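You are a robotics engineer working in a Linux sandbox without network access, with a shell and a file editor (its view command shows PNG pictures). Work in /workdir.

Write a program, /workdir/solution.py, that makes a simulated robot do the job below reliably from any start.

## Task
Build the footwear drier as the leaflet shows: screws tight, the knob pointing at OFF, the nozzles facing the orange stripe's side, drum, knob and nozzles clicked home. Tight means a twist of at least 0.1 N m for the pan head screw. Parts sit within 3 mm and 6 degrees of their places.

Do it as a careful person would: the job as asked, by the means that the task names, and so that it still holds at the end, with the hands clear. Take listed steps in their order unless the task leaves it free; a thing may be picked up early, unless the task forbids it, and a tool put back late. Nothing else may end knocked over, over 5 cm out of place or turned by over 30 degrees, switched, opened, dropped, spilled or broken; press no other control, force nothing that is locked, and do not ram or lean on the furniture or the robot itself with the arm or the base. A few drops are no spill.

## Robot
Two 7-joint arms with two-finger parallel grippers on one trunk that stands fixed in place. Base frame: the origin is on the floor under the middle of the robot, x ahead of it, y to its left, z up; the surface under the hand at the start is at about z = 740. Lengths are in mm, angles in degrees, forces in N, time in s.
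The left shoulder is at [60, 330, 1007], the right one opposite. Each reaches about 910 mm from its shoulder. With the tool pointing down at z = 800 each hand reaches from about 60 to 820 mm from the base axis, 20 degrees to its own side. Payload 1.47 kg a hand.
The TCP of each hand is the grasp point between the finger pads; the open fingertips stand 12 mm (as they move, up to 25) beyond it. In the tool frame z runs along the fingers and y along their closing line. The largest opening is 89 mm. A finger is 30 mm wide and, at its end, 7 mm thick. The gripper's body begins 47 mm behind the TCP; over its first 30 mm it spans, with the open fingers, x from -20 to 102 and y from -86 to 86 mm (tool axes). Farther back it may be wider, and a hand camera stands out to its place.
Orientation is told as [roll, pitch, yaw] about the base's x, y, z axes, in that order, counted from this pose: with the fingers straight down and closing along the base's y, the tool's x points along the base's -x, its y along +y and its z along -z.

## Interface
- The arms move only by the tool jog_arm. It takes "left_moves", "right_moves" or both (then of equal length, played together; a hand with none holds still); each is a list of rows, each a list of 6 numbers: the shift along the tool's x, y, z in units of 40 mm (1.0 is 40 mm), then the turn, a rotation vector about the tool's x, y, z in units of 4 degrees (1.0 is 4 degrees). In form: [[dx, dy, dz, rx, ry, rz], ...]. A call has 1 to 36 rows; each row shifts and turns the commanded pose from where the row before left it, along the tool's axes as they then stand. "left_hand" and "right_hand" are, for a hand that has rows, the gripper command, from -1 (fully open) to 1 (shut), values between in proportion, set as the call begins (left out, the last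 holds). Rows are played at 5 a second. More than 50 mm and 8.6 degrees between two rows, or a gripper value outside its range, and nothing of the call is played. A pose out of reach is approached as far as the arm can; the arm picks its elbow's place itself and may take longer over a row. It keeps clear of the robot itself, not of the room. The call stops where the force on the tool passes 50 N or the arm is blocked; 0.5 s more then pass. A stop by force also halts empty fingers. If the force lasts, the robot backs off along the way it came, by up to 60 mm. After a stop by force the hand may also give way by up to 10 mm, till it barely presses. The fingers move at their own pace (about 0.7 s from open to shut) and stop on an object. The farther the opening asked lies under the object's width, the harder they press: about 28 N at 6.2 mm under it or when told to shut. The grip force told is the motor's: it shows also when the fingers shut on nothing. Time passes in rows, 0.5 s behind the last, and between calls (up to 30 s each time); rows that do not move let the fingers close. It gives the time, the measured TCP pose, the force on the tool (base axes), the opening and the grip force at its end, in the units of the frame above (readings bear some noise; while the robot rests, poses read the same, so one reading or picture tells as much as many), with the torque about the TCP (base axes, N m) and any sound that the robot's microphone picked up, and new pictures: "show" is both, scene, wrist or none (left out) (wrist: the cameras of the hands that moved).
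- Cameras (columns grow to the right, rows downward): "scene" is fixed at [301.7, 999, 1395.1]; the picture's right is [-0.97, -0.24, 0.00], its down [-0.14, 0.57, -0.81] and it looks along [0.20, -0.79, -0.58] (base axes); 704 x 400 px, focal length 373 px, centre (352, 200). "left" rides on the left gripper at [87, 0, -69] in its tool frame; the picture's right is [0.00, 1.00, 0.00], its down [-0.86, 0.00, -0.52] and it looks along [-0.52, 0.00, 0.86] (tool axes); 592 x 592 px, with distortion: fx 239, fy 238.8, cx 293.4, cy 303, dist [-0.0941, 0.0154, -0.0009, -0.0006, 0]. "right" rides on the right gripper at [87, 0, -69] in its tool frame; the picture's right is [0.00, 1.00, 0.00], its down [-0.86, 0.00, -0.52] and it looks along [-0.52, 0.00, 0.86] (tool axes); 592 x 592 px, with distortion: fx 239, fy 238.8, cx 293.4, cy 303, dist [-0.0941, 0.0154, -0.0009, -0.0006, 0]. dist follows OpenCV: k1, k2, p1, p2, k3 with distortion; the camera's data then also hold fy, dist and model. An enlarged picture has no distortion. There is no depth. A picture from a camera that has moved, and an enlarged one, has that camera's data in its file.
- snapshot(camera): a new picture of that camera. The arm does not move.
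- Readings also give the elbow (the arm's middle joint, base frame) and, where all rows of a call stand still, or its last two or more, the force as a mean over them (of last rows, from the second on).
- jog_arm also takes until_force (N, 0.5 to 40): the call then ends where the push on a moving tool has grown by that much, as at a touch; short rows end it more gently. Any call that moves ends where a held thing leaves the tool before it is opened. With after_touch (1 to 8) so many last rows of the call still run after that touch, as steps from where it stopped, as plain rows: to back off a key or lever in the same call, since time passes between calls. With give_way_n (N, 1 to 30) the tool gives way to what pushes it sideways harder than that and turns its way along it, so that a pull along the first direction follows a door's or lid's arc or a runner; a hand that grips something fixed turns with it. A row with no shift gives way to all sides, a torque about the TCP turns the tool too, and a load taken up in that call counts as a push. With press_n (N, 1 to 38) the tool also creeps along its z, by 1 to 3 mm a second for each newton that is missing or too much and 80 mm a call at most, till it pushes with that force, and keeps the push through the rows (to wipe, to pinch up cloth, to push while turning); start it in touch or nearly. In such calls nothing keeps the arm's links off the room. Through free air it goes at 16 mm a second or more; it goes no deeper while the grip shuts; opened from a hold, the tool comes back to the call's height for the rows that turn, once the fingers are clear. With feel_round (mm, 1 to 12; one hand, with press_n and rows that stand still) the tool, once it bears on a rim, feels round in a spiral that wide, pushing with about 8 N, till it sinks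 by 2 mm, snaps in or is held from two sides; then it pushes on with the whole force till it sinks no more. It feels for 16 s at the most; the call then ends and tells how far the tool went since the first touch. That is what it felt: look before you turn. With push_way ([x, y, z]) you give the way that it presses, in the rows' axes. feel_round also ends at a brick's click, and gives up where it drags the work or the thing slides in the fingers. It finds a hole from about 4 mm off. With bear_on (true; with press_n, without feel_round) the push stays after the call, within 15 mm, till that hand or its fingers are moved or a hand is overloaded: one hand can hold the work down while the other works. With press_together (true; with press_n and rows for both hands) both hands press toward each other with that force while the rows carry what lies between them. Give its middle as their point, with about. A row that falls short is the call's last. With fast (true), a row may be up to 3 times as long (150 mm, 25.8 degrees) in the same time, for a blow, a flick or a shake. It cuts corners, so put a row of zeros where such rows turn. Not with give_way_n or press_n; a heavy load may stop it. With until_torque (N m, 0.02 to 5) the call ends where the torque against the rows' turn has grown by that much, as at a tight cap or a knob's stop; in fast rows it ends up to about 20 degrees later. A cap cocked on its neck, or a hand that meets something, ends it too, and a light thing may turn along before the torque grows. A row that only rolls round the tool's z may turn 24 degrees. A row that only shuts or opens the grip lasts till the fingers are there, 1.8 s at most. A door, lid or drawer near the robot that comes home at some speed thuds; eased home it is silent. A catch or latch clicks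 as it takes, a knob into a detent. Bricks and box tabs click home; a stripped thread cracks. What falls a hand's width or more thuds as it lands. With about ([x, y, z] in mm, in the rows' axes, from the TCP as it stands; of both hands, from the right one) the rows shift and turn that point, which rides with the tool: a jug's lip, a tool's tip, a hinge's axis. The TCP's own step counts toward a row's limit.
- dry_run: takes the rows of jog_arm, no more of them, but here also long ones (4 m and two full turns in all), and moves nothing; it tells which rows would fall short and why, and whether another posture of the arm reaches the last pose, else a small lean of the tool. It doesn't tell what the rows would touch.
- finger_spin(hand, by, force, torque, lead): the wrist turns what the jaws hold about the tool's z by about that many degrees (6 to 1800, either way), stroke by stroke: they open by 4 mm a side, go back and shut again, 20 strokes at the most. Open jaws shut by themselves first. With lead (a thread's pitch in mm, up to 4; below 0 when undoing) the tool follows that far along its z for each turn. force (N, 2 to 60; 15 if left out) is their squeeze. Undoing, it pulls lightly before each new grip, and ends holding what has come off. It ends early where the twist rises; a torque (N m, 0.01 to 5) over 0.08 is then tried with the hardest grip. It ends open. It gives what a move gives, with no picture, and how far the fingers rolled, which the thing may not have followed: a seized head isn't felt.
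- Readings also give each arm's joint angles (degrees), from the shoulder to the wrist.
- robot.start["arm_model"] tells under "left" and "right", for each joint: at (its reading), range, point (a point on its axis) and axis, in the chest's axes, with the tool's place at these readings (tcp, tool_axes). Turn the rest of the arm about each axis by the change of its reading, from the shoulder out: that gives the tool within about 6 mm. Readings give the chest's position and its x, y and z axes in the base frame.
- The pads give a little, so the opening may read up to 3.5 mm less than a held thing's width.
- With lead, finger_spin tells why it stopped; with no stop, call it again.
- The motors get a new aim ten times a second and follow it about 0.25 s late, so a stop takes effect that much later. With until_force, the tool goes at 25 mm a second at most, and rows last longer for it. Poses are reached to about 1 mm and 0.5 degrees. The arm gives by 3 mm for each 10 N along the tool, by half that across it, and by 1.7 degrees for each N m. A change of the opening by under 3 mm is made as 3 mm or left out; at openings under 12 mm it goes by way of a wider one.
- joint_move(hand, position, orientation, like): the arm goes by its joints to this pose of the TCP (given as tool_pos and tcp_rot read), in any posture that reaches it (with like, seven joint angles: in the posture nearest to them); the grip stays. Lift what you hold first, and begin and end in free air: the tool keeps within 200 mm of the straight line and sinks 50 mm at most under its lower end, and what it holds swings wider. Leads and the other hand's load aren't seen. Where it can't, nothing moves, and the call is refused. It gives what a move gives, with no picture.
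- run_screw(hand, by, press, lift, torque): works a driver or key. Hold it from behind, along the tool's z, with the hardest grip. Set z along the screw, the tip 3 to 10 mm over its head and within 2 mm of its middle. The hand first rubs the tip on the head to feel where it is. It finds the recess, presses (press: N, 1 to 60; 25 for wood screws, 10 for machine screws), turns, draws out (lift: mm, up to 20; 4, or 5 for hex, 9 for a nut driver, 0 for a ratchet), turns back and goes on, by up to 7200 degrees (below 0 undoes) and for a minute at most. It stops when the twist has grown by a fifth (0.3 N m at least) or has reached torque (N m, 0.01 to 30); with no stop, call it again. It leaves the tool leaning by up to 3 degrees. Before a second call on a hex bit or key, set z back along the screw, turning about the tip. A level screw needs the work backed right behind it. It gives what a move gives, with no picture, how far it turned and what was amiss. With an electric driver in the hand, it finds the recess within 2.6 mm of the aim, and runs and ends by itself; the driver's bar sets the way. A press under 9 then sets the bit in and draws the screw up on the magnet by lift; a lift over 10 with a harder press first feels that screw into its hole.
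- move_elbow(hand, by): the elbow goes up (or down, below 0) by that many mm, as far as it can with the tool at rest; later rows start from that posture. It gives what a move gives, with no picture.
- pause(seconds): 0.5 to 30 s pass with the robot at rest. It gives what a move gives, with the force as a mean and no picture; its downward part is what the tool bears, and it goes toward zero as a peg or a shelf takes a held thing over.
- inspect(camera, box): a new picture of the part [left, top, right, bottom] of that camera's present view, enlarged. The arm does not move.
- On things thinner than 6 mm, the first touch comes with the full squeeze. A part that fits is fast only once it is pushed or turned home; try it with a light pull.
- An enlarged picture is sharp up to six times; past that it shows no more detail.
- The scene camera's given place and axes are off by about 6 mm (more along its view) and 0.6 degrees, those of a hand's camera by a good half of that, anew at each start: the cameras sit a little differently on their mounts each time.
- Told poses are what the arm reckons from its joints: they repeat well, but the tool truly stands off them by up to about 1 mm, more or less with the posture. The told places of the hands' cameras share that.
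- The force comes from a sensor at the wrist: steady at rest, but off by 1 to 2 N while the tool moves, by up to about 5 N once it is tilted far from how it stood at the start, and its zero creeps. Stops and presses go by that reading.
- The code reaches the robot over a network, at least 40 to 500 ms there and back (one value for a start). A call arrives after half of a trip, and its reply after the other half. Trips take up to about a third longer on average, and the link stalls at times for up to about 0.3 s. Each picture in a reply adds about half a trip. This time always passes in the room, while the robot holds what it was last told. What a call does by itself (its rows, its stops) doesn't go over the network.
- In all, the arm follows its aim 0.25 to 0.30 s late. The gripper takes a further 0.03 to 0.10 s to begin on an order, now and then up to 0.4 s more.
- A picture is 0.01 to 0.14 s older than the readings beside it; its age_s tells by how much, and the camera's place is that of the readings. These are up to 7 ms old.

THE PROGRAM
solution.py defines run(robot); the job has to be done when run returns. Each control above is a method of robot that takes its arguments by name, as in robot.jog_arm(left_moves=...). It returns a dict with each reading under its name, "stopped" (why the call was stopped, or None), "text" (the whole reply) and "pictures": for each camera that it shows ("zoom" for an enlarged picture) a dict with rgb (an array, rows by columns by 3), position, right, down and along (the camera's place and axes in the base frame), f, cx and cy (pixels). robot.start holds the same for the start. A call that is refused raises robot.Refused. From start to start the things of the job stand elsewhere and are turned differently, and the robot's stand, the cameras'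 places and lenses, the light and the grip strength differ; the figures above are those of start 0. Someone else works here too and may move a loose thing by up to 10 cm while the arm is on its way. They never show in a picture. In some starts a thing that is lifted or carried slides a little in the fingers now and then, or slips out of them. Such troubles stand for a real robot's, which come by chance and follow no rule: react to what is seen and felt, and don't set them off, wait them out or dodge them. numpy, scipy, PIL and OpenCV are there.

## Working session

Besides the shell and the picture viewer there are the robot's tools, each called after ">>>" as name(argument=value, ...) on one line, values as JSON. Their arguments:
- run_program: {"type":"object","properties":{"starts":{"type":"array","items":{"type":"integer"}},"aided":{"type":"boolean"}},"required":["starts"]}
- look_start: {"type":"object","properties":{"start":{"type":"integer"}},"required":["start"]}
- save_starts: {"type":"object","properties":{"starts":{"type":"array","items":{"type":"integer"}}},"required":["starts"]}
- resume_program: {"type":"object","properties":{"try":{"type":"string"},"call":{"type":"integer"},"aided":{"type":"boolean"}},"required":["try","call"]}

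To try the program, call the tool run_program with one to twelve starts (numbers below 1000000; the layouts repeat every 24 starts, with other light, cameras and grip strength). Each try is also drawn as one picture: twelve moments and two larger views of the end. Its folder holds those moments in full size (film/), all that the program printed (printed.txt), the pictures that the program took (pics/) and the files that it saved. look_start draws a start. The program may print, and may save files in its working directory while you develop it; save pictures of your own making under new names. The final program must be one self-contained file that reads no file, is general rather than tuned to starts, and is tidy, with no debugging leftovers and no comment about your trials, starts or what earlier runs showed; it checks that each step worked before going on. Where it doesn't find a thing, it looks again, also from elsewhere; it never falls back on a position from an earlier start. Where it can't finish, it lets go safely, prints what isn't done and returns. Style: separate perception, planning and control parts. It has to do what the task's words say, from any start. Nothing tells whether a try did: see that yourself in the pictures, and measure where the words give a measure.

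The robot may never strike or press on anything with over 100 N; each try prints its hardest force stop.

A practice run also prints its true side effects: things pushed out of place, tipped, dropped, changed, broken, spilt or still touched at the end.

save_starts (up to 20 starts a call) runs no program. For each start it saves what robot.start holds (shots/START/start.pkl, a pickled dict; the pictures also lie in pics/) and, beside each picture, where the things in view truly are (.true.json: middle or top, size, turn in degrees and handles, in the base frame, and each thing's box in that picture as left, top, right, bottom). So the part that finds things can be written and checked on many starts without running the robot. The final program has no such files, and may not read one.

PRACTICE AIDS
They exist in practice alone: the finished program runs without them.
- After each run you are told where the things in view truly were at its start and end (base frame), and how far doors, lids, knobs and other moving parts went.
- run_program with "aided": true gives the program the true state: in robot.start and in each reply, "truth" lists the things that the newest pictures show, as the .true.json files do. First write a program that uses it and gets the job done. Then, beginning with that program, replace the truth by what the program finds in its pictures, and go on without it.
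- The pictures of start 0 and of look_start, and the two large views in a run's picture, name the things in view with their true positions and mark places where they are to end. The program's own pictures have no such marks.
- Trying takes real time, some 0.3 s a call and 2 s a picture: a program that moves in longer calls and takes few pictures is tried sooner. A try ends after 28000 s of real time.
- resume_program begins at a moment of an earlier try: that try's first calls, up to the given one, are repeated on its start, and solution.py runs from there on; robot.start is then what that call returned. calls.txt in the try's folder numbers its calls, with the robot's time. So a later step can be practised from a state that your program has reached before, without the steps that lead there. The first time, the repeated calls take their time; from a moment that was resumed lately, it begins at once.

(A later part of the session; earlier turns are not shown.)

```bash
cd /workdir; cat dev/src/10_*.py dev/src/20_*.py dev/src/25_*.py
```

```text
"""Builds the footwear drier that the leaflet shows.

Lengths are in mm, angles in degrees, forces in N. A pose is a 4 x 4 matrix in the robot's base frame.

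The file has five parts:
  GEOMETRY    poses, convex solids, and the shapes of the parts and of the gripper
  PERCEPTION  finds those shapes in pictures and keeps a model of the table top
  PLANNING    arm kinematics, collision tests, and the choice of grips, views and free places
  CONTROL     the robot's calls: moving, looking, gripping, pressing
  JOB         the leaflet's steps, each with its check
"""
import collections
import contextlib
import copy
import functools
import itertools

import cv2
import numpy as np
from scipy.spatial import ConvexHull, cKDTree
from scipy.spatial.transform import Rotation

cv2.setNumThreads(1)


# ======================================================================================================
# GEOMETRY
# ======================================================================================================

X, Y, Z = np.eye(3)
inv = np.linalg.inv
norm = np.linalg.norm


def unit(vector):
    vector = np.asarray(vector, float)
    return vector / np.maximum(norm(vector, axis=-1, keepdims=True), 1e-12)


def frame(axes=np.eye(3), origin=(0, 0, 0)):
    pose = np.eye(4)
    pose[:3, :3], pose[:3, 3] = axes, origin
    return pose


def shift(x=0.0, y=0.0, z=0.0):
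    return frame(origin=(x, y, z))


def turn(axis, degrees):
    return frame(Rotation.from_rotvec(np.radians(degrees) * unit(axis)).as_matrix())


def about(point, motion):
    """The same motion, with its turn made about the given point."""
    return shift(*point) @ motion @ shift(*-np.asarray(point, float))


def carry(pose, points):
    return points @ pose[:3, :3].T + pose[:3, 3]


def carry_all(poses, points):
    """The points as each of the poses carries them."""
    return points @ poses[:, :3, :3].transpose(0, 2, 1) + poses[:, None, :3, 3]


def moved(poses, shifts):
    """The poses, each moved by its own shift."""
    poses = poses + np.zeros(np.shape(shifts)[:-1] + (4, 4))
    poses[..., :3, 3] += shifts
    return poses


def shifted(poses, shifts):
    """Each of the poses moved by each of the shifts."""
    return moved(poses, shifts[:, None]).reshape(-1, 4, 4)


def twist_of(pose):
    """Shift (mm) and rotation vector (degrees) of a pose."""
    return np.r_[pose[:3, 3], np.degrees(Rotation.from_matrix(pose[:3, :3]).as_rotvec())]


def pose_of(twist):
    return frame(Rotation.from_rotvec(np.radians(twist[3:])).as_matrix(), twist[:3])


def between(start, end, share):
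    """The pose that lies this share of the way along the straight line from start to end."""
    return start @ pose_of(twist_of(inv(start) @ end) * share)


def gap(a, b):
    """Distance and angle between two poses."""
    twist = twist_of(inv(a) @ b)
    return norm(twist[:3]), norm(twist[3:])


def angle_between(a, b):
    return np.degrees(np.arccos(np.clip(unit(a) @ unit(b), -1, 1)))


def swing(a, b):
    """The smallest turn that takes direction a to direction b."""
    axis = np.cross(a, b)
    if norm(axis) < 1e-9:
        axis = np.cross(a, X if abs(unit(a)[0]) < 0.9 else Y)
    return turn(axis, angle_between(a, b))


def heading(direction):
    return np.degrees(np.arctan2(direction[1], direction[0]))


def bearing(degrees):
    return np.array([np.cos(np.radians(degrees)), np.sin(np.radians(degrees)), 0.0])


def wrap(degrees):
    return (degrees + 180) % 360 - 180


def lathe(*profile, at=(0, 0), sides=32):
    """Corners of a round body about an upright axis, from (radius, height) pairs."""
    ring = np.array([bearing(360 * k / sides) for k in range(sides)])
    return np.vstack([ring * radius + (*at, height) for radius, height in profile])


def slab(*profile, at=(0, 0)):
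    """Corners of an oblong body, from (length, width, height) triples."""
    ring = np.array([(1, 1, 0), (-1, 1, 0), (-1, -1, 0), (1, -1, 0)]) / 2
    return np.vstack([ring * (length, width, 0) + (*at, height) for length, width, height in profile])


def along_lines(starts, ends, spacing):
    """Points spread over straight lines, and the index of each point's line."""
    counts = np.maximum(1, np.round(norm(ends - starts, axis=1) / spacing)).astype(int)
    line = np.repeat(np.arange(len(starts)), counts)
    share = (np.arange(counts.sum()) - (np.cumsum(counts) - counts)[line] + 0.5) / counts[line]
    return starts[line] + share[:, None] * (ends - starts)[line], line


class Solid:
    """A convex body, which may have a convex cavity. Sharp ones show their creases."""

    def __init__(self, corners, cavity=None, sharp=True):
        self.hull = ConvexHull(corners)
        self.corners = corners[self.hull.vertices]
        self.planes = np.unique(np.round(self.hull.equations, 5), axis=0)
        self.sharp = sharp
        self.cavity = None if cavity is None else Solid(cavity)
        self.centre = (corners.min(0) + corners.max(0)) / 2
        self.radius = norm(corners - self.centre, axis=1).max()

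    def distance(self, points):
        """How far points lie outside the body (a lower bound); below zero inside."""
        outside = (points @ self.planes[:, :3].T + self.planes[:, 3]).max(1)
        return outside if self.cavity is None else np.maximum(outside, -self.cavity.distance(points))

    def _crossing(self, eye, points, grown):
        """The stretch of each ray from the eye (0) to a point (1) that lies within the convex hull."""
        first = self.planes[:, :3] @ eye + self.planes[:, 3] - grown
        slope = (points - eye) @ self.planes[:, :3].T
        slope[np.abs(slope) < 1e-9] = 1e-9
        at = -first / slope
        return np.where(slope < 0, at, 0).max(1), np.where(slope > 0, at, 9).min(1)

    def hides(self, eye, points, slack):
        """Which points the body hides from the eye; the last stretch (slack) of each ray does not count."""
        rays = points - eye
        lengths = norm(rays, axis=1)
        nearest = np.clip(rays @ (self.centre - eye) / lengths ** 2, 0, 1)
        close = np.flatnonzero(norm(eye + nearest[:, None] * rays - self.centre, axis=1) < self.radius)
        hidden = np.zeros(len(points), bool)
        if len(close):
            enter, leave = self._crossing(eye, points[close], -0.2)
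            leave = np.minimum(leave, 1 - slack / lengths[close])
            hit = enter < leave
            if self.cavity is not None:
                free_from, free_to = self.cavity._crossing(eye, points[close], 0.2)
                hit &= (enter < free_from) | (leave > free_to)
            hidden[close] = hit
        return hidden

    def edges(self, spacing):
        """Rows of: a point on an edge, the edge's direction, and the normals of the two faces that meet there."""
        hull = self.hull
        face, corner = np.nonzero(hull.neighbors > np.arange(len(hull.neighbors))[:, None])
        one, other = hull.equations[face, :3], hull.equations[hull.neighbors[face, corner], :3]
        starts = hull.points[hull.simplices[face, (corner + 1) % 3]]
        ends = hull.points[hull.simplices[face, (corner + 2) % 3]]
        real = (one * other).sum(1) < 0.99999
        points, line = along_lines(starts[real], ends[real], spacing)
        return np.c_[points, unit(ends - starts)[real][line], one[real][line], other[real][line]]

    def frame_points(self):
        return np.vstack([self.corners, self.edges(25)[:, :3]])

    def skin(self, spacing):
        """Points spread evenly over the surface."""
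        pieces = []
        for a, b, c in self.hull.points[self.hull.simplices]:
            count = int(np.ceil(2 * max(norm(b - a), norm(c - a), norm(c - b)) / spacing))
            i, j = np.nonzero(np.add.outer(np.arange(count + 1), np.arange(count + 1)) <= count)
            pieces.append(a + np.outer(i / count, b - a) + np.outer(j / count, c - a))
        points = np.vstack(pieces)
        points = points[np.unique(np.round(points / spacing), axis=0, return_index=True)[1]]
        if self.cavity is not None:
            points = np.vstack([points, self.cavity.skin(spacing)])
            points = points[self.distance(points) < 0.05]
        return points


class Shape:
    """Solids that make up one thing, with the closed lines (rims, marks) that show on them."""

    def __init__(self, solids, lines=(), spacing=2.0):
        self.solids, self.spacing = solids, spacing
        self.corners = np.vstack([solid.corners for solid in solids] or lines)
        self.centre = (self.corners.min(0) + self.corners.max(0)) / 2
        self.radius = norm(self.corners - self.centre, axis=1).max()
        edges = [solid.edges(spacing) for solid in solids]
        creases = [solid.sharp & ((e[:, 6:9] * e[:, 9:]).sum(1) < 0.9) for solid, e in zip(solids, edges)]
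        for loop in lines:
            ends = np.roll(loop, -1, axis=0)
            points, line = along_lines(loop, ends, spacing)
            edges.append(np.c_[points, unit(ends - loop)[line], np.zeros((len(points), 6))])
            creases.append(np.ones(len(points), bool))
        self.edges, self.creases = np.vstack(edges), np.concatenate(creases)

    def skin(self):
        points = np.vstack([solid.skin(1.5 * self.spacing) for solid in self.solids])
        return np.random.default_rng(0).permutation(points[self.distance(points) > -0.3])

    def distance(self, points):
        return np.min([solid.distance(points) for solid in self.solids], axis=0)

    def outline(self, eye):
        """Points and directions of the edges that face the eye: creases and the silhouette."""
        toward = eye - self.edges[:, :3]
        one, other = (toward * self.edges[:, 6:9]).sum(1) >= 0, (toward * self.edges[:, 9:]).sum(1) >= 0
        shown = (one != other) | (self.creases & one)
        return self.edges[shown, :3], self.edges[shown, 3:6]


class Body:
    """A shape at a pose."""

    def __init__(self, shape, pose):
        self.shape, self.pose = shape, pose

    @property
    def centre(self):
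        return carry(self.pose, self.shape.centre)

    def skin(self):
        return carry(self.pose, self.shape.skin)

    def depth_of(self, points):
        """How deep the points lie in the body; below zero outside."""
        local = carry(inv(self.pose), points)
        depth = self.shape.radius - norm(local - self.shape.centre, axis=1)
        near = depth > -20
        depth[near] = -self.shape.distance(local[near])
        return depth

    def hides(self, eye, points, slack=1.5):
        back = inv(self.pose)
        eye, points = carry(back, eye), carry(back, points)
        rays = points - eye
        nearest = np.clip(rays @ (self.shape.centre - eye) / (rays * rays).sum(1), 0, 1)
        hidden = np.zeros(len(points), bool)
        close = np.flatnonzero(norm(eye + nearest[:, None] * rays - self.shape.centre, axis=1) < self.shape.radius)
        for solid in self.shape.solids:
            if not len(close):
                break
            hit = solid.hides(eye, points[close], slack)
            hidden[close[hit]] = True
            close = close[~hit]
        return hidden


# ---- The shapes. Each has its origin under its middle; the drier's front (the orange stripe) is toward -y. ----

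TABLE = 740.0                                   # height of the table top
FLOOR, LEDGE = 8.0, 52.0                        # heights of the case's floor and of the posts that bear the plate
SOCKETS = [(x, y) for y in (50, -50) for x in (-70, 70)]
SCREW_HOLES = [(-96, 0), (96, 0)]
HOLSTER = (28, 33)                              # the hole in the jig's post, in which the screwdriver stands


def box(xs, ys, zs):
    return np.array(list(itertools.product(xs, ys, zs)), float)


def tube(outer, inner, low, high, at=(0, 0)):
    return Solid(lathe((outer, low), (outer, high), at=at), lathe((inner, low - 1), (inner, high + 1), at=at))


def block(length, width, low, high, at=(0, 0), bevel=0.0):
    top = [(length - 2 * bevel, width - 2 * bevel, high)] if bevel else []
    return Solid(slab((length, width, low), (length, width, high - bevel), *top, at=at))


def peg(radius, low, high, at=(0, 0), bevel=0.0):
    top = [(radius - bevel, high)] if bevel else []
    return Solid(lathe((radius, low), (radius, high - bevel), *top, at=at))


def case_shape():
    pockets = [(23.2, 51.2, 22, (-58, 0)), (23.2, 51.2, 22, (58, 0)), (41.2, 41.2, 17, (0, -48)),
               (71.2, 9.2, 22.5, (0, 60))]
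    solids = [Solid(slab((220, 170, 0), (220, 170, 59)), slab((212, 162, FLOOR), (212, 162, 60))),
              tube(22, 18.6, FLOOR, 15.5, (0, 12))]
    lines = [slab((214.5, 164.5, 59)), lathe((19.8, 15.5), at=(0, 12))]
    for length, width, top, at in pockets:
        solids.append(Solid(slab((length + 6, width + 6, FLOOR), (length + 6, width + 6, top), at=at),
                            slab((length, width, 0), (length, width, 60), at=at)))
        lines.append(slab((length + 2.4, width + 2.4, top), at=at))
    for at in SCREW_HOLES:
        solids.append(tube(7.5, 3.2, FLOOR, LEDGE, at))
        lines.append(lathe((3.2, LEDGE), at=at))
    solids += [block(9, 9, FLOOR, LEDGE, (x, y)) for x in (-101.5, 101.5) for y in (-76.5, 76.5)]
    return Shape(solids, lines)


def plate_shape():
    solids = [block(211, 161, 0, 6), tube(19, 15.6, 6, 14.7, (0, 45))]
    lines = [lathe((16.8, 14.7), at=(0, 45)), lathe((5, 6), at=(0, -48)), lathe((3, 6), at=(0, -25))]
    for at in SOCKETS:
        solids.append(tube(18.5, 13.4, 6, 30, at))
        lines.append(lathe((14.8, 30), at=at))
    return Shape(solids, lines + [lathe((3.5, 6), at=at) for at in SCREW_HOLES])


def pipe_shape(length):
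    wall = Solid(lathe((12, 0), (13, 1), (13, length - 1), (12, length)), lathe((10, -1), (10, length + 1)))
    return Shape([wall], [lathe((10, 0)), lathe((10, length))])


SPOUT = shift(z=28) @ turn(X, 79)


def nozzle_shape():
    shoulder = [(10.4 + 6.1 * np.cos(a), 38.6 + 6.1 * np.sin(a)) for a in np.radians([0, 20, 40, 60, 75])]
    cap = Solid(lathe((16.5, 0), *shoulder, (7.4, 45.8), (1, 46.2)), lathe((13.4, -1), (13.4, 14)))
    spout = Solid(carry(SPOUT, lathe((12.5, 0), (13.4, 34.5))), carry(SPOUT, lathe((11, 24), (11, 36))))
    return Shape([cap, spout], [lathe((16.5, 13.8)), lathe((13.9, 0)), carry(SPOUT, lathe((11, 34.5)))], 1.5)


def drum_shape():
    cup = Solid(lathe((26, 0), (26, 17)), lathe((21, 2.7), (21, 18)))
    return Shape([cup, peg(7, 2.7, 17)], [lathe((21, 17))], 1.5)


def heater_shape():
    fins = Solid(slab((22, 37, 0), (22, 37, 39)), sharp=False)
    return Shape([fins] + [block(22, 6.5, 0, 40, (0, y)) for y in (-21.75, 21.75)], spacing=1.5)


def knob_shape():
    """Its pointer points along y."""
    return Shape([peg(15.9, 0, 12), peg(15, 12, 16.7, bevel=1.3)], [slab((3.5, 13, 17), at=(0, 7))], 1.0)


def screw_shape():
    return Shape([Solid(lathe((2.2, 0), (2.8, 0.7), (2.8, 16))), peg(5.5, 16, 20, bevel=1)], spacing=0.7)


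def jig_shape():
    post = Solid(slab((34, 33.5, 11.5), (34, 33.5, 84.5), at=HOLSTER), lathe((4, 11.5), (4, 86), at=HOLSTER))
    holes = [lathe((3.5, 19.7), at=(-28.5, y)) for y in (-30, 10)]
    return Shape([block(95, 110, 0, 11.5), block(38, 80, 11.5, 19.7, (-28.5, -10)), post], holes)


def driver_shape():
    """The screwdriver stands on its tip."""
    return Shape([Solid(lathe((0.8, 0), (3, 4), (3, 102))),
                  Solid(lathe((6, 102), (11.5, 105), (13.5, 110), (13, 126))),
                  Solid(lathe((13, 126), (15.5, 140), (16.8, 155), (16.8, 188.5))),
                  Solid(lathe((16.8, 188.5), (16.6, 196), (14.5, 201), (9, 204), (3, 205)))])


def easel_shape():
    board = np.array([(x + back, y, z) for x, z in ((0, 0), (152, 272)) for y in (-212, 212) for back in (0, 4)])
    return Shape([Solid(board)], spacing=5.0)


def both_sides(*parts):
    return [Solid(corners * (1, side, 1)) for corners in parts for side in (1, -1)]


def finger_outline(opening):
    """The edges of the wide open fingers that the hand's camera sees best, in the tool's frame."""
    edges = [((-15.1, 0, 7), (-15.1, 0, -25)), ((-12, 0, 9.7), (13, 0, 9.7)), ((-12, 0, -27.4), (11, 0, -27.4)),
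             ((15.15, 2.6, 8.85), (15.15, 6.2, 8.85)), ((15.15, 7.1, 8), (15.15, 7.1, 1)),
             ((7.95, 13.45, -6), (7.95, 13.45, -22)), ((-10, 1.85, -27.8), (10, 1.85, -27.8))]
    return Shape([], [(np.array(edge) + (0, opening / 2, 0)) * (1, side, 1) for edge in edges for side in (1, -1)], 1.0)


@functools.cache
def hand_shape(opening):
    """The room that the gripper takes, in the tool's frame: finger ends, their links, and the body."""
    half, tip = opening / 2, fingertip(opening)
    knee = np.interp(opening, (0, 89), (59, 87)), np.interp(opening, (0, 89), (-42, -70))
    link = (half + 3, tip - 45), (half + 18, tip - 39), (half + 34, tip - 58), knee, (knee[0], -90), (15, -75)
    fingers = both_sides(box((-15.6, 15.6), (half, half + 7), (tip - 40, tip)),
                         box((-8.5, 8.5), (half + 7, half + 14.5), (tip - 40, tip - 7)),
                         box((-15, 15), (half + 1, half + 18), (tip - 51, tip - 38)),
                         np.array([(x, y, z) for x in (-10, 10) for y, z in link]))
    body = np.vstack([box((-22, 22), (-52, 52), (-47,)), box((-38, 38), (-52, 52), (-85, -160))])
    return Shape(fingers + [Solid(body)], spacing=10)


def fingertip(opening):
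    """How far the fingertips stand beyond the TCP."""
    return np.sqrt(55 ** 2 - (opening / 2 - 8.9) ** 2) - 30


class Kind:
    """What is known of one sort of thing.

    colours   the colour labels that it mostly shows; also, those that it shows here and there
    spins     the turns that leave it as it is
    downs     its directions that point down where it can be set on the table; odd_downs, where else it may rest
    pinches   where fingers can take it: (point between them, their closing line, width, cost)
    decks     the heights of its flat tops, on which other things may lie
    marks     points on or beside it that show other colours, and these colours
    """

    def __init__(self, name, shape, colours, spins=(np.eye(4),), downs=(-Z,), odd_downs=(), pinches=(), decks=(),
                 marks=None, also=""):
        self.name, self.shape, self.colours, self.also = name, shape, colours.split(), also.split()
        self.spins, self.pinches, self.decks, self.marks = np.array(spins), pinches, decks, marks
        self.heart, self.height = shape.skin.mean(0), shape.corners[:, 2].max()
        self.stands = [self._rests(down) for down in downs]
        self.rests = np.vstack(self.stands + [self._rests(down) for down in odd_downs])

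    def _rests(self, down):
        """The poses in which it rests with that direction down and its heart over the origin, at every heading."""
        rest = swing(down, -Z)
        rest = shift(*-carry(rest, self.heart)[:2], -carry(rest, self.shape.corners)[:, 2].min()) @ rest
        alike = sum(np.allclose(spin[:3, :3] @ down, down) for spin in self.spins)
        return np.array([turn(Z, yaw) @ rest for yaw in np.arange(0, 360 / alike - 1, 15)])

    def is_at_rest(self, pose):
        """Whether the pose is tilted like one in which the thing rests on level ground."""
        return ((pose @ self.spins)[:, 2, :3] @ self.rests[:, 2, :3].T).max() > np.cos(np.radians(8))

    def turned_like(self, pose, other):
        """Of the poses that look the same as the given one, the one that is turned most like the other."""
        poses = pose @ self.spins
        pose = poses[np.argmax((poses[:, :3, :3] * other[:3, :3]).sum((1, 2)))]
        return pose @ turn(Z, twist_of(inv(pose) @ other)[5]) if len(self.spins) >= len(ROUND) else pose


def spins_of(count):
    return [turn(Z, 360 * k / count) for k in range(count)]


def across(width, *heights, line=Y, cost=0.0):
    return [((0, 0, height), line, width, cost) for height in heights]


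def pipe_kind(name, length, colours):
    spins = [spin @ about((0, 0, length / 2), turn(X, flip)) for flip in (0, 180) for spin in ROUND]
    return Kind(name, pipe_shape(length), colours, spins, odd_downs=[X], also="dark",
                pinches=across(26, length - 20) + across(26, length - 8, length - 45, cost=0.4))


ROUND = spins_of(24)
CASE = Kind("case", case_shape(), "dark grey", decks=[FLOOR], also="pale", pinches=[
    *(((x, y, 48), Y, 4, 0) for x in (-60, 0, 60) for y in (-83, 83)),
    *(((x, y, 48), X, 4, 0) for x in (-108, 108) for y in (-40, 40))])
PLATE = Kind("plate", plate_shape(), "pale grey", decks=[6], also="dark red",
             pinches=[((0, 45, 11), Y, 38, 0)] + [((x, y, 20), unit((x, y, 0)), 37, 3.0) for x, y in SOCKETS])
MOTOR = Kind("motor", Shape([peg(18, 0, 21, bevel=1), peg(2, 21, 31)], spacing=1.5), "pale grey dark shade", ROUND, (-Z, X),
             pinches=across(36, 15))
DRUM = Kind("drum", drum_shape(), "yellow", ROUND, (-Z, X, Z), pinches=across(52, 9))
HEATER = Kind("heater", heater_shape(), "red grey dark pale shade", spins_of(2), (-Z, X, Y),
              pinches=across(50, 28) + across(22, 28, line=X, cost=0.3), marks=(box((-7, 7), (-22, 22), (5, 20, 35)), "red"))
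FILTER = Kind("filter", Shape([block(70, 8, 0, 41, bevel=1)], spacing=1.5), "green pale grey", spins_of(2), (-Z, Y),
              pinches=across(70, 29, line=X) + across(8, 31, cost=0.3), marks=(box((-33, 0, 33), (0,), (3, 20, 39)), "green"))
TIMER = Kind("timer", Shape([block(40, 40, 0, 33.5, bevel=0.8), peg(3, 33.5, 63)], spacing=1.5), "blue", spins_of(4),
             (-Z, X), pinches=across(40, 23))
POD = Kind("pod", Shape([peg(15, 0, 24, bevel=2)], spacing=1.5), "purple", ROUND, (-Z, X), [Z], across(30, 17))
KNOB = Kind("knob", knob_shape(), "dark grey", downs=(-Z, X, -X), odd_downs=(Z, Y, -Y),
            pinches=[((0, 0, 8), bearing(angle), 31.8, 0) for angle in range(0, 180, 15)],
            marks=(box((0,), (3, 5, 7, 9, 11), (17,)), "pale grey"))
SCREW_DOWN = unit((1, 0, -0.19))                # a screw lies on the rims of its head and of its tip
SCREW = Kind("screw", screw_shape(), "grey dark pale shade", ROUND, [SCREW_DOWN], (-Z, Z), across(11, 18) + [
    ((-0.8, 0, 11), turn(SCREW_DOWN, skew)[:3, 1], width, 3.0)
    for skew, width in ((30, 16), (60, 20), (90, 20), (120, 20), (150, 16))])
PIPES = LONG_PIPE, SHORT_PIPE = pipe_kind("long pipe", 160, "dark"), pipe_kind("short pipe", 100, "pale grey")
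NOZZLE = Kind("nozzle", nozzle_shape(), "orange wood", downs=(-Z, bearing(-4.6), bearing(184.6)),
              pinches=across(33, 16, 26, line=X) + [((0, -10, 21.5), Y, 53, 0.5)])
DRIVER = Kind("screwdriver", driver_shape(), "yellow dark", ROUND, [X], [-Z], across(32, 180))
JIG = Kind("jig", jig_shape(), "wood orange", decks=[11.5, 19.7], also="pale red yellow")
RACK = Kind("rack", Shape([block(250, 60, 0, 10)] + [peg(9, 10, 32, (x, 0), 2) for x in (-96, -32, 32, 96)]),
            "wood orange", spins_of(2), decks=[10])
EASEL = Kind("leaflet", easel_shape(), "pale grey", also="dark table blue purple red green yellow wood orange", marks=(np.vstack([
    box((-10, -30), np.linspace(-200, 200, 9), (0,)), box((0, 10, 20), (-240, -224, 224, 240), (0,))]), "table shade"))
EASEL.rests = np.array([turn(Z, yaw) @ EASEL.rests[0] for yaw in range(-40, 41, 8)])      # it faces the robot

LEANING = (*PIPES, DRIVER)                      # these have play in their seats
INVENTORY = [EASEL, CASE, PLATE, RACK, JIG, DRIVER, *[LONG_PIPE] * 2, *[SHORT_PIPE] * 2, *[NOZZLE] * 4, *[HEATER] * 2,
             FILTER, TIMER, DRUM, POD, MOTOR, KNOB, *[SCREW] * 2]


class Thing(Body):
    """A thing of the job. One that is built in, or held, rides on its base."""

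    def __init__(self, kind):
        self.kind, self.shape = kind, kind.shape
        self.base, self.local, self.found = None, None, False
        self.fast = False                       # whether it has been clicked or screwed home

    @property
    def pose(self):
        return self.local if self.base is None else self.base.pose @ self.local

    @pose.setter
    def pose(self, pose):
        self.local = pose if self.base is None else inv(self.base.pose) @ pose

    @property
    def heart(self):
        return carry(self.pose, self.kind.heart)

    def ride_on(self, base):
        pose = self.pose
        self.base = base
        self.pose = pose

    def corners(self):
        return carry(self.pose, self.shape.corners)

    def rides_on(self, other):
        return self is other or (isinstance(self.base, Thing) and self.base.rides_on(other))
```

```bash
cd /workdir; cat dev/src/30_*.py dev/src/35_*.py
```

```text
# ======================================================================================================
# PERCEPTION
# ======================================================================================================

class View:
    """A picture with its camera's pose, and the bodies (the hand) that screen parts of it."""

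    def __init__(self, picture, pose, screens=()):
        self.rgb = np.ascontiguousarray(picture["rgb"], np.uint8)
        self.pose, self.screens = pose, list(screens)
        self.focal = float(picture["f"]), float(picture.get("fy", picture["f"]))
        self.middle = float(picture["cx"]), float(picture["cy"])
        self.lens = [float(term) for term in picture.get("dist", ())]
        self.size = self.rgb.shape[1::-1]
        self.labels = None

    @property
    def eye(self):
        return self.pose[:3, 3]

    def depth(self, points):
        return (points - self.eye) @ self.pose[:3, 2]

    def _image_of(self, points, precision):
        """Columns, rows and depths of points."""
        back = inv(self.pose).astype(precision)
        x, y, depth = back[:3, :3] @ points.reshape(-1, 3).astype(precision, copy=False).T + back[:3, 3:]
        scale = 1 / np.maximum(depth, 1e-3)
        x, y = np.clip(x * scale, -4, 4), np.clip(y * scale, -4, 4)
        if any(self.lens):
            k1, k2, p1, p2, k3 = self.lens
            r2 = x * x + y * y
            radial = 1 + r2 * (k1 + r2 * (k2 + r2 * k3)) + 2 * p2 * x + 2 * p1 * y
            x, y = x * radial + p2 * r2, y * radial + p1 * r2
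        return x * self.focal[0] + self.middle[0], y * self.focal[1] + self.middle[1], depth

    def _within(self, columns, rows, depths, border):
        return ((columns > border) & (columns < self.size[0] - 1 - border) & (depths > 20)
                & (rows > border) & (rows < self.size[1] - 1 - border))

    def project(self, points):
        return np.stack(self._image_of(points, float)[:2], -1).reshape(points.shape[:-1] + (2,))

    def frames(self, points, border=3):
        return self._within(*self._image_of(points, np.float32), border).reshape(points.shape[:-1])

    def sample(self, image, points):
        """The image's values where the points show; zero outside the picture."""
        columns, rows, depths = self._image_of(points, np.float32)
        inside = self._within(columns, rows, depths, 0)
        index = ((rows + 0.5).astype(np.int32) * self.size[0] + (columns + 0.5).astype(np.int32)) * inside
        values = image.reshape((-1,) + image.shape[2:])[index]
        values[~inside] = 0
        return values.reshape(points.shape[:-1] + image.shape[2:])

    def sees(self, points, bodies=()):
        """Which points lie in the picture and are hidden neither by the bodies nor by the hands."""
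        seen = self.frames(points)
        for body in (*self.screens, *bodies):
            if seen.any():
                seen[seen] = ~body.hides(self.eye, points[seen])
        return seen


class EdgeProbe:
    """The picture's contrast across each visible edge point of a body, within reach (mm) of that point."""

    SAMPLES = 20
    MOST_POINTS = 900

    def __init__(self, body, view, others, reach):
        points, directions = body.shape.outline(carry(inv(body.pose), view.eye))
        seen = np.flatnonzero(view.frames(carry(body.pose, points)))
        seen = seen[::1 + len(seen) // (2 * self.MOST_POINTS)]
        seen = seen[view.sees(carry(body.pose, points[seen]), [body, *others])]
        world, ways = carry(body.pose, points[seen]), directions[seen] @ body.pose[:3, :3].T
        scale = view.focal[0] / np.maximum(view.depth(world), 1)
        along = view.project(world + 0.1 * ways) - view.project(world)
        usable = norm(along, axis=1) > 0.03 * scale
        self.view, self.points, self.scale = view, points[seen][usable], scale[usable]
        self.pixels, along = view.project(world[usable]), unit(along[usable])
        self.across = along[:, ::-1] * (1, -1)
        self.step = np.maximum(0.7, reach * self.scale / self.SAMPLES)
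        self.contrast = self._contrast(along) if len(self.points) else np.zeros((0, 2 * self.SAMPLES + 1))
        c = self.contrast
        self.peaks = np.zeros_like(c)
        self.peaks[:, 1:-1] = ((c[:, 1:-1] > c[:, :-2]) & (c[:, 1:-1] >= c[:, 2:])) * c[:, 1:-1] ** 2 / (
            c[:, 1:-1] ** 2 + 6.0 ** 2)
        ticks = np.arange(-self.SAMPLES, self.SAMPLES + 1.0) + np.zeros_like(c)
        ticks[:, 1:-1] += np.clip((c[:, :-2] - c[:, 2:]) / np.minimum(
            2 * (c[:, :-2] - 2 * c[:, 1:-1] + c[:, 2:]), -1e-6), -0.5, 0.5)
        self.places = ticks * (self.step / self.scale)[:, None]

    def _contrast(self, along):
        ticks = np.arange(-self.SAMPLES - 1, self.SAMPLES + 2)
        line = self.pixels[:, None] + (self.step[:, None] * ticks)[..., None] * self.across[:, None]
        low, high = np.maximum(line.min((0, 1)) - 5, 0).astype(int), (line.max((0, 1)) + 6).astype(int)
        image = self.view.rgb[low[1]:high[1], low[0]:high[0]].astype(np.float32)
        image = cv2.GaussianBlur(image, (0, 0), max(0.6, 0.5 * np.median(self.step)))
        colours = 0
        for side in (-1.5, 0, 1.5):
            at = (line + side * along[:, None] - low).astype(np.float32)
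            colours = colours + cv2.remap(image, at[..., 0], at[..., 1], cv2.INTER_LINEAR,
                                          borderMode=cv2.BORDER_REPLICATE) / 3
        return norm(colours[:, 2:] - colours[:, :-2], axis=2) / np.sqrt(np.maximum(self.step, 1))[:, None]

    def offsets(self, pose):
        """How far (mm) each point has moved across its edge when the body stands at this pose."""
        moved = self.view.project(carry(pose, self.points)) - self.pixels
        return (moved * self.across).sum(1) / self.scale

    def slopes(self, pose, pivot):
        """The change of the offsets with a twist of the body about the pivot."""
        world = carry(pose, self.points)
        here = self.view.project(world)
        slope = np.stack([((self.view.project(world + 0.1 * axis) - here) * self.across).sum(1)
                          for axis in np.eye(3)], 1) * 10 / self.scale[:, None]
        return np.c_[slope, np.radians(np.cross(world - pivot, slope))]

    def match(self, pose, width):
        """For each point the distance to the likeliest edge, and the trust in that edge."""
        misses = self.places - self.offsets(pose)[:, None]
        width = np.maximum(width, 0.9 / self.scale)[:, None]
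        trust = self.peaks * np.exp(-0.5 * (misses / width) ** 2)
        best = np.arange(len(trust)), trust.argmax(1)
        return misses[best], trust[best]

    def scores(self, offsets, width):
        """For rows of offsets: how well the moved points lie on edges, summed over the points."""
        spread = np.maximum(width * self.scale / self.step, 1.0)[:, None]
        near = self.peaks.copy()
        for ticks in range(1, 7):
            fade = np.exp(-0.5 * (ticks / spread) ** 2)
            near[:, ticks:] = np.maximum(near[:, ticks:], self.peaks[:, :-ticks] * fade)
            near[:, :-ticks] = np.maximum(near[:, :-ticks], self.peaks[:, ticks:] * fade)
        ticks = np.clip(np.rint(offsets * self.scale / self.step) + self.SAMPLES, 0, 2 * self.SAMPLES).astype(int)
        return near[np.arange(len(near)), ticks].sum(1)


GUESSES = np.vstack([np.zeros(6), np.random.default_rng(0).normal(size=(1500, 6))])


def probe_all(body, riders, pose, views, others, reach):
    """Probes of a body at a new pose, and of the riders that go along with it; their points count in its frame."""
    parts, probes = [Body(part.shape, pose @ inv(body.pose) @ part.pose) for part in (body, *riders)], []
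    for part, view in itertools.product(parts, views):
        probe = EdgeProbe(part, view, [other for other in (*parts, *others) if other is not part], reach)
        if len(probe.points):
            probe.points = carry(inv(pose) @ part.pose, probe.points)
            probes.append(probe)
    return probes


def fit(body, views, leeway, others=(), axes=np.eye(3), pivot=None, blur=0.3, riders=(), fewest=12):
    """Moves the body so that its edges, and those of its riders, lie on the edges in the pictures.

    The leeway tells how far it may be off in shift and turn, along the given axes through the pivot; the blur,
    how truly the shape is drawn (mm). Returns the new pose and its support: the share of the edge points that
    the pictures bear out, or zero if too few are in view.
    """
    pivot = body.centre if pivot is None else pivot
    leeway = np.asarray(leeway, float)
    basis = np.kron(np.eye(2), axes) * leeway
    stray = max(*leeway[:3], np.radians(leeway[3:].max()) * body.shape.radius)
    state, pose = np.zeros(6), body.pose
    for reach, widths in ((max(2.5 * stray, 2.0), np.geomspace(max(stray / 3, 0.6), 0.6, 3)), (2.0, (0.5, 0.4, 0.3))):
        probes = probe_all(body, riders, pose, views, others, reach)
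        count = sum(len(probe.points) for probe in probes)
        if count < fewest:
            return body.pose, 0.0
        slopes = [probe.slopes(pose, pivot + basis[:3] @ state) @ basis for probe in probes]
        if pose is body.pose:
            scores = sum(probe.scores(GUESSES @ slope.T, widths[0]) for probe, slope in zip(probes, slopes))
            state = GUESSES[np.argmax(scores / count - 0.004 * (GUESSES ** 2).sum(1))].copy()
        slopes = np.vstack(slopes)
        for width in np.repeat(widths, 3):
            pose = about(pivot, pose_of(basis @ state)) @ body.pose
            misses, trust = np.hstack([probe.match(pose, width) for probe in probes])
            weighted = slopes.T * trust * min(1.0, 25 / count) / blur ** 2
            state += np.linalg.solve(weighted @ slopes + np.eye(6), weighted @ misses - state)
        pose = about(pivot, pose_of(basis @ state)) @ body.pose
    return pose, float(np.hstack([probe.match(pose, 0.35)[1] for probe in probes]).mean())


def fit_mount(views, mount, opening):
    """Corrects a camera's place on the hand, and its views, by where they show the wide open fingers."""
    in_hand = [copy.copy(view) for view in views]
    for view in in_hand:
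        view.pose, view.screens = mount, []
    fingers = fit(Body(finger_outline(opening), np.eye(4)), in_hand, (4, 4, 4, 0.01, 0.01, 0.01), blur=0.15)[0]
    for view in views:
        view.pose = view.pose @ inv(mount) @ inv(fingers) @ mount
    return inv(fingers) @ mount


def fit_tilt(bodies, views, pivot):
    """The turn of a camera, about a point in its own frame, that makes its views of standing bodies agree."""
    leeway = np.r_[np.tile((6, 6, 1.0, 1e-3, 1e-3, 2), len(bodies)), 0.4, 0.4, 0.4]
    state, cameras = np.zeros(len(leeway)), [view.pose for view in views]
    poses = [body.pose for body in bodies]
    for reach, widths in ((6.0, (2.5, 1.5, 1.0)), (3.0, (1.0, 0.7, 0.5))):
        probes = [(index, EdgeProbe(Body(body.shape, poses[index]), view, (), reach))
                  for index, body in enumerate(bodies) for view in views]
        slopes = np.vstack([np.c_[np.kron(np.eye(len(bodies))[index], probe.slopes(poses[index], bodies[index].centre)),
                                  -probe.slopes(poses[index], carry(probe.view.pose, pivot))[:, 3:]
                                  @ probe.view.pose[:3, :3]] for index, probe in probes]) * leeway
        for width in np.repeat(widths, 3):
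            misses, trust = np.hstack([probe.match(poses[index], width) for index, probe in probes])
            weighted = slopes.T * trust * 200 / max(len(trust), 200) / 0.4 ** 2
            state += np.linalg.solve(weighted @ slopes + np.eye(len(state)), weighted @ misses - state)
            twists = (state * leeway)[:-3].reshape(-1, 6)
            poses = [about(body.centre, pose_of(twist)) @ body.pose for body, twist in zip(bodies, twists)]
            tilt = about(pivot, pose_of(np.r_[0, 0, 0, (state * leeway)[-3:]]))
            for view, camera in zip(views, cameras):
                view.pose = camera @ tilt
    return tilt


# Each colour's hues, as the logarithms of red to green and of blue to green, counted from the table's own.
HUES = {"table": [(0, 0), (-0.06, 0.05)], "grey": [(0.09, -0.06), (0.15, -0.15)],
        "blue": [(-0.2, 0.2), (-0.35, 0.33)], "purple": [(0.22, 0.22), (0.38, 0.42)],
        "red": [(0.5, -0.12), (0.9, -0.15)], "green": [(-0.08, -0.26), (-0.3, -0.42)],
        "yellow": [(0.19, -0.6), (0.27, -1.0), (0.33, -1.6)], "wood": [(0.33, -0.42), (0.42, -0.55)],
        "orange": [(0.58, -0.72), (0.66, -0.95), (0.9, -1.4)]}
COLOURS = [*HUES, "dark", "pale", "shade", "beyond"]


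def is_one_of(labels, colours):
    wanted = sum(1 << COLOURS.index(colour) for colour in set(colours))
    return (np.uint16(wanted) >> labels) & 1 > 0


def hues_of(view):
    """For each pixel its hue and the logarithm of its brightness."""
    logs = np.log(cv2.GaussianBlur(view.rgb.astype(np.float32), (0, 0), 0.7) + 8)
    return logs[..., ::2] - logs[..., 1:2], logs.mean(2)


def table_hue(views):
    """The commonest hue on the middle of the table."""
    points = box(np.arange(450, 780, 8), np.arange(-300, 700, 8), (TABLE,))
    hues = np.vstack([view.sample(hues_of(view)[0], points[view.sees(points)]) for view in views])
    centre = np.median(hues, axis=0)
    return np.median(hues[norm(hues - centre, axis=1) < 0.06], axis=0)


def label_colours(view, table):
    """Gives each pixel a colour. Greys are graded by their brightness against the table's."""
    hues, light = hues_of(view)
    owners = np.array([index for index, group in enumerate(HUES.values()) for _ in group], np.uint8)
    known = np.vstack(list(HUES.values())) + table
    labels = owners[(hues @ (2 * known.T) - (known ** 2).sum(1)).argmax(2)]
    bare = is_one_of(labels, ["table"])
    light = light - (np.percentile(light[bare], 60) if bare.mean() > 0.05 else np.log(150))
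    level = np.clip(100 * light + 170, 0, 255).astype(np.uint8)
    speck = bare & (cv2.absdiff(level, cv2.medianBlur(level, 2 * int(view.focal[0] / 32) + 1)) > 11)
    labels[speck] = COLOURS.index("grey")
    grey, bare = is_one_of(labels, ["grey"]), bare & ~speck
    labels[grey & (light > 0.1)] = COLOURS.index("pale")
    labels[bare & (light < -0.35)] = COLOURS.index("shade")
    labels[(grey & (light < -0.4)) | (bare & (light < -0.9))] = COLOURS.index("dark")
    view.labels = labels


def covered(view, *clouds):
    """The pixels within the outlines of clouds of points."""
    mask = np.zeros(view.rgb.shape[:2], np.uint8)
    for points in clouds:
        points = points[view.depth(points) > 0.3 * norm(points - view.eye, axis=1)]
        if len(points) > 2:
            cv2.fillConvexPoly(mask, cv2.convexHull(np.rint(view.project(points)).astype(np.int32)), 1)
    return mask


def silhouette(body, view):
    return covered(view, *(carry(body.pose, solid.frame_points) for solid in body.shape.solids))


def grown(mask, pixels):
    return cv2.dilate(mask, np.ones((2 * pixels + 1,) * 2, np.uint8)) > 0


def explained(view, things):
    """The pixels that the hand, the known things and their shadows, or the room beyond the table account for."""
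    mask = is_one_of(view.labels, ["beyond"])
    for screen in view.screens:
        mask |= grown(silhouette(screen, view), 2)
    for thing in things:
        shown = silhouette(thing, view)
        left, top, width, height = cv2.boundingRect(shown)
        part = np.s_[max(top - 9, 0):top + height + 9, max(left - 9, 0):left + width + 9]
        shown, labels = shown[part], view.labels[part]
        mask[part] |= grown(shown, 2) & is_one_of(labels, thing.kind.colours + thing.kind.also)
        mask[part] |= grown(shown, 2) & grown(1 - shown, 2) & is_one_of(labels, ("grey", "pale", "wood"))
        mask[part] |= grown(shown, 5) & grown(1 - shown, 2) & is_one_of(labels, ["dark"])
        mask[part] |= grown(shown, 8) & is_one_of(labels, ["shade"])
    return mask


class Search:
    """Looks for one kind of thing among the known ones, by how well its skin falls on pixels of its colours."""

    def __init__(self, kind, views, known, riders=()):
        self.kind, self.views, self.known, self.riders = kind, views, known, riders       # riders: in the thing's frame
        self.labelled = [view for view in views if view.labels is not None]
        free = [~explained(view, known) for view in self.labelled]
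        self.skin = self._worth(kind.colours, free)
        self.marks = kind.marks and self._worth(kind.marks[1].split(), free)

    def _worth(self, colours, free):
        """For each view, what each pixel says for the thing (real part), and that it was seen (imaginary part)."""
        maps = [np.where(is_one_of(view.labels, colours), 1.0, np.where(is_one_of(view.labels, ["table"]), -1, -0.3))
                for view in self.labelled]
        return [(cv2.GaussianBlur(worth * mask, (0, 0), 0.8) + 1j * (0.5 + 0.5 * mask)).astype(np.complex64)
                for worth, mask in zip(maps, free)]

    def _mean(self, maps, points):
        total, points = np.zeros(len(points), complex), points.astype(np.float32)
        middles = points[:, :8].mean(1)
        for view, worth in zip(self.labelled, maps):
            near = np.flatnonzero(view.frames(middles, -60))
            total[near] += view.sample(worth, points[near]).mean(1)
        return total.real / (total.imag + 0.2)

    def score(self, poses, detail):
        """From -1 (bare table) to 1 for each pose, judged by so many points. Its colours must end round about."""
        if len(poses) > 3000:
            return np.concatenate([self.score(half, detail) for half in np.array_split(poses, 2)])
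        skin = self.kind.shape.skin[:detail]
        score = self._mean(self.skin, carry_all(poses, skin))
        if self.marks:
            score = 0.6 * score + 0.4 * self._mean(self.marks, carry_all(poses, self.kind.marks[0]))
        if self.kind is EASEL:
            return score
        spokes = skin[::3] - self.kind.heart
        around = self._mean(self.skin, carry_all(poses, self.kind.heart + 1.4 * spokes + 8 * unit(spokes)))
        return score - np.maximum(around - 0.2, 0)

    def _likely(self, hearts, most):
        """The places that show its colours best, within a ring that does not. A screw must be a speck on its own."""
        worth = self._mean(self.skin, hearts[:, None])
        hearts, worth = hearts[worth > 0.1], worth[worth > 0.1]
        ring = np.transpose([self._mean(self.skin, hearts[:, None] + spoke)
                             for spoke in lathe((1.5 * self.kind.shape.radius, 0), sides=16)])
        contrast = worth - np.maximum(ring.max(1) if self.kind is SCREW else ring.mean(1), -0.3)
        best = np.argsort(-contrast)[:most]
        return hearts[best[(contrast[best] > 0.15) | (self.kind is not SCREW)]]

    def _resting(self, spots):
        """Poses at rest on the table, or on a deck of a known thing, at the spots that show its colours."""
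        floors = [spots]
        for thing in self.known:
            for deck in thing.kind.decks:
                raised = spots + (thing.pose[2, 3] + deck - TABLE) * Z
                floors.append(raised[thing.depth_of(raised - 3 * Z) > -3])
                floors[0] = floors[0][thing.depth_of(floors[0] + 3 * Z) < 2.5]
        floors, rests = np.vstack(floors), self.kind.rests
        heights = np.round(carry_all(rests, self.kind.heart[None])[:, 0, 2])
        return np.vstack([shifted(rests[heights == height], self._likely(floors + height * Z, 30000 // len(rests)) - height * Z)
                          for height in np.unique(heights)])

    def _tumbled(self, spots, step):
        """Poses in any orientation, at the places in space that show its colours."""
        hearts = np.vstack([self._likely(spots + height * Z, 60) for height in np.arange(step, 130, step)])
        turns = np.tile(np.eye(4), (2400 // max(len(self.kind.spins), 5), 1, 1))
        turns[:, :3, :3] = Rotation.random(len(turns), 0).as_matrix()
        return shifted(turns @ shift(*-self.kind.heart), self._likely(hearts, 60))

    def _climb(self, poses, step, tumbled):
        """Moves each pose uphill in ever smaller steps."""
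        ways = np.eye(6) if tumbled else np.eye(6)[[0, 1, 5]]
        for size in (0.7, 0.7, 0.5, 0.5, 0.35, 0.35, 0.25, 0.15):
            twists = np.vstack([np.zeros(6), ways, -ways]) * size * (step, step, step, 10, 10, 10)
            hearts = carry_all(poses, self.kind.heart[None])[:, 0]
            trials = np.array([pose_of(twist) for twist in twists]) @ moved(poses, -hearts)[:, None]
            trials = moved(trials, hearts[:, None])
            scores = self.score(trials.reshape(-1, 4, 4), 200).reshape(len(poses), -1)
            poses = trials[np.arange(len(poses)), scores.argmax(1)]
        return poses, scores.max(1)

    def _distinct(self, poses, scores, most):
        """The best poses that differ from each other in place or in turn."""
        kept = []
        for _ in range(most):
            if len(poses):
                kept.append(poses[scores.argmax()])
                hearts = carry_all(np.r_[kept[-1:], poses], self.kind.heart[None])[:, 0]
                alike = np.einsum("sij,nij->ns", (kept[-1] @ self.kind.spins)[:, :3, :3], poses[:, :3, :3]).max(1)
                apart = norm((hearts[1:] - hearts[0]) / (0.4 * self.kind.shape.radius, 0.4 * self.kind.shape.radius, 6), axis=1)
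                other = (apart > 1) | (alike < 2.85)
                poses, scores = poses[other], (scores - 0.04 * (apart < 3))[other]
        return np.array(kept)

    def _fits_in(self, pose):
        """Whether the thing would neither stick in something there nor, if it is a screw, hang in the air."""
        skin = carry(pose, self.kind.shape.skin[:300])
        depths = np.max([TABLE - skin[:, 2]] + [thing.depth_of(skin) for thing in self.known], axis=0)
        return (skin[:, 2].min() > TABLE - 4 and np.mean(depths[skin[:, 2] > skin[:, 2].mean()] > 2) < 0.1
                and (self.kind is not SCREW or depths.max() > -4))

    def refine(self, pose, slip, tumbled):
        """Fits the edges, starting from a pose that may be off by slip (mm). Returns a pose and its merit (0 to 1)."""
        spin = np.degrees(slip / self.kind.shape.radius)
        leeway = (slip, slip, slip, spin, spin, spin) if tumbled else (slip, slip, 0.3, 0.01, 0.01, spin)
        riders = [Body(rider.shape, pose @ rider.pose) for rider in self.riders]
        pose, support = fit(Body(self.kind.shape, pose), self.views, leeway, self.known, riders=riders)
        return pose, support if riders else 0.35 * self.score(pose[None], 200)[0] + 0.65 * support

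    def best(self, region, tumbled=False):
        """The likeliest pose within the region (a test of points on the table) and its merit."""
        step = max(2.5, self.kind.shape.radius / 6)
        spots = box(np.arange(250, 940 + self.kind.shape.radius, step), np.arange(-600, 1000, step), (TABLE,))
        spots = spots[region(spots)]
        poses = self._tumbled(spots, step) if tumbled else self._resting(spots)
        if not len(poses):
            return np.eye(4), 0.0
        poses, scores = self._climb(self._distinct(poses, self.score(poses, 50), 20), step, tumbled)
        possible = region(carry_all(poses, self.kind.heart[None])[:, 0]) & [self._fits_in(pose) for pose in poses]
        slack, most = (0.4, 14) if self.kind is SCREW else (0.2, 6)
        keep = possible & (scores > scores.max(where=possible, initial=0) - slack)
        results = [self.refine(pose, max(1.5, step / 4), tumbled)
                   for pose in self._distinct(poses[keep], scores[keep], most)]
        return max(results + [(np.eye(4), 0.0)], key=lambda result: result[1] - 0.04 * (result[0][2, 2] < 0.9))


class Chase:
    """Follows a large thing that has been pushed away, and perhaps tilted, by the rims on its upper side."""

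    def __init__(self, shape, views):
        self.shape, self.views = shape, views
        rims = shape.edges[shape.creases & (np.abs(shape.edges[:, 5]) < 0.1)]
        rims = np.random.default_rng(0).permutation(rims)
        self.rims = rims[~Body(shape, np.eye(4)).hides(1e4 * Z, rims[:, :3])][:, :6].astype(np.float32)
        self.fields = [[self._field(view, blur) for view in views] for blur in (5.0, 3.0, 1.5)]

    @staticmethod
    def _field(view, blur):
        """The edges that the view shows, as complex numbers that have twice the angle of the edges' normals."""
        image = cv2.GaussianBlur(view.rgb.astype(np.float32), (0, 0), 0.8)
        squares = ((cv2.Sobel(image, -1, 1, 0) + 1j * cv2.Sobel(image, -1, 0, 1)) ** 2).sum(2)
        field = squares / (np.abs(squares) + 40 ** 2) * ~explained(view, ())
        return (cv2.GaussianBlur(field.real, (0, 0), blur) + 1j * cv2.GaussianBlur(field.imag, (0, 0), blur)).astype(np.complex64)

    def _scores(self, poses, level, detail):
        if len(poses) > 2000:
            return np.concatenate([self._scores(half, level, detail) for half in np.array_split(poses, 2)])
        poses, rims, total = poses.astype(np.float32), self.rims[:detail], 0
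        points, ends = carry_all(poses, rims[:, :3]), carry_all(poses, rims[:, :3] + rims[:, 3:])
        for view, field in zip(self.views, self.fields[level]):
            way = (view.project(ends) - view.project(points)) @ (1, -1j)
            total = total - (view.sample(field, points) * way ** 2 / (np.abs(way) ** 2 + 1e-6)).real.mean(1)
        return total

    def poses(self, former, tilting):
        """Likely poses within 12 cm of the former one."""
        centre, random = carry(former, self.shape.centre), np.random.default_rng(0)
        steps = box(np.arange(-120, 121, 8), np.arange(-120, 121, 8), (0, 14)[:1 + tilting])
        turned = np.array([about(centre, turn(Z, yaw)) @ former for yaw in range(-48, 49, 4)])
        poses = shifted(turned, steps[norm(steps[:, :2], axis=1) < 125])
        scores, spread = self._scores(poses, 0, 100), (8, 8, 9 * tilting, 6 * tilting, 6 * tilting, 4)
        for _ in range(8):
            pose = poses[scores.argmax()]
            scores[np.abs((poses - pose)[:, :2] / (0.12, 0.12, 1, 14)).max((1, 2)) < 1] = -1
            for level, size in ((0, 1), (0, 0.7), (0, 0.5), (1, 0.4), (1, 0.3), (1, 0.2), (2, 0.15), (2, 0.1)):
                twists, centre = GUESSES[:300] * spread * size, carry(pose, self.shape.centre)
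                trials = np.tile(np.eye(4), (len(twists), 1, 1))
                trials[:, :3, :3] = Rotation.from_rotvec(np.radians(twists[:, 3:])).as_matrix()
                trials = moved(trials @ moved(pose, -centre), centre + twists[:, :3])
                pose = trials[self._scores(trials, level, 200).argmax()]
            yield pose


def table_outline(views):
    """The corners of the table top, seen from above."""
    xs, ys = np.arange(150, 1400, 6), np.arange(-800, 1300, 6)
    points = box(xs, ys, (TABLE,))
    bare = sum(view.sample(is_one_of(view.labels, ["table", "shade"]), points) for view in views) > 0
    bare = cv2.morphologyEx(bare.reshape(len(xs), -1).astype(np.uint8), cv2.MORPH_OPEN, np.ones((9, 9), np.uint8))
    _, parts, sizes, _ = cv2.connectedComponentsWithStats(bare)
    large = 1 + np.flatnonzero(sizes[1:, 4] > 0.1 * sizes[1:, 4].max())
    return cv2.boxPoints(cv2.minAreaRect(points[np.isin(parts.ravel(), large), :2].astype(np.float32)))
```

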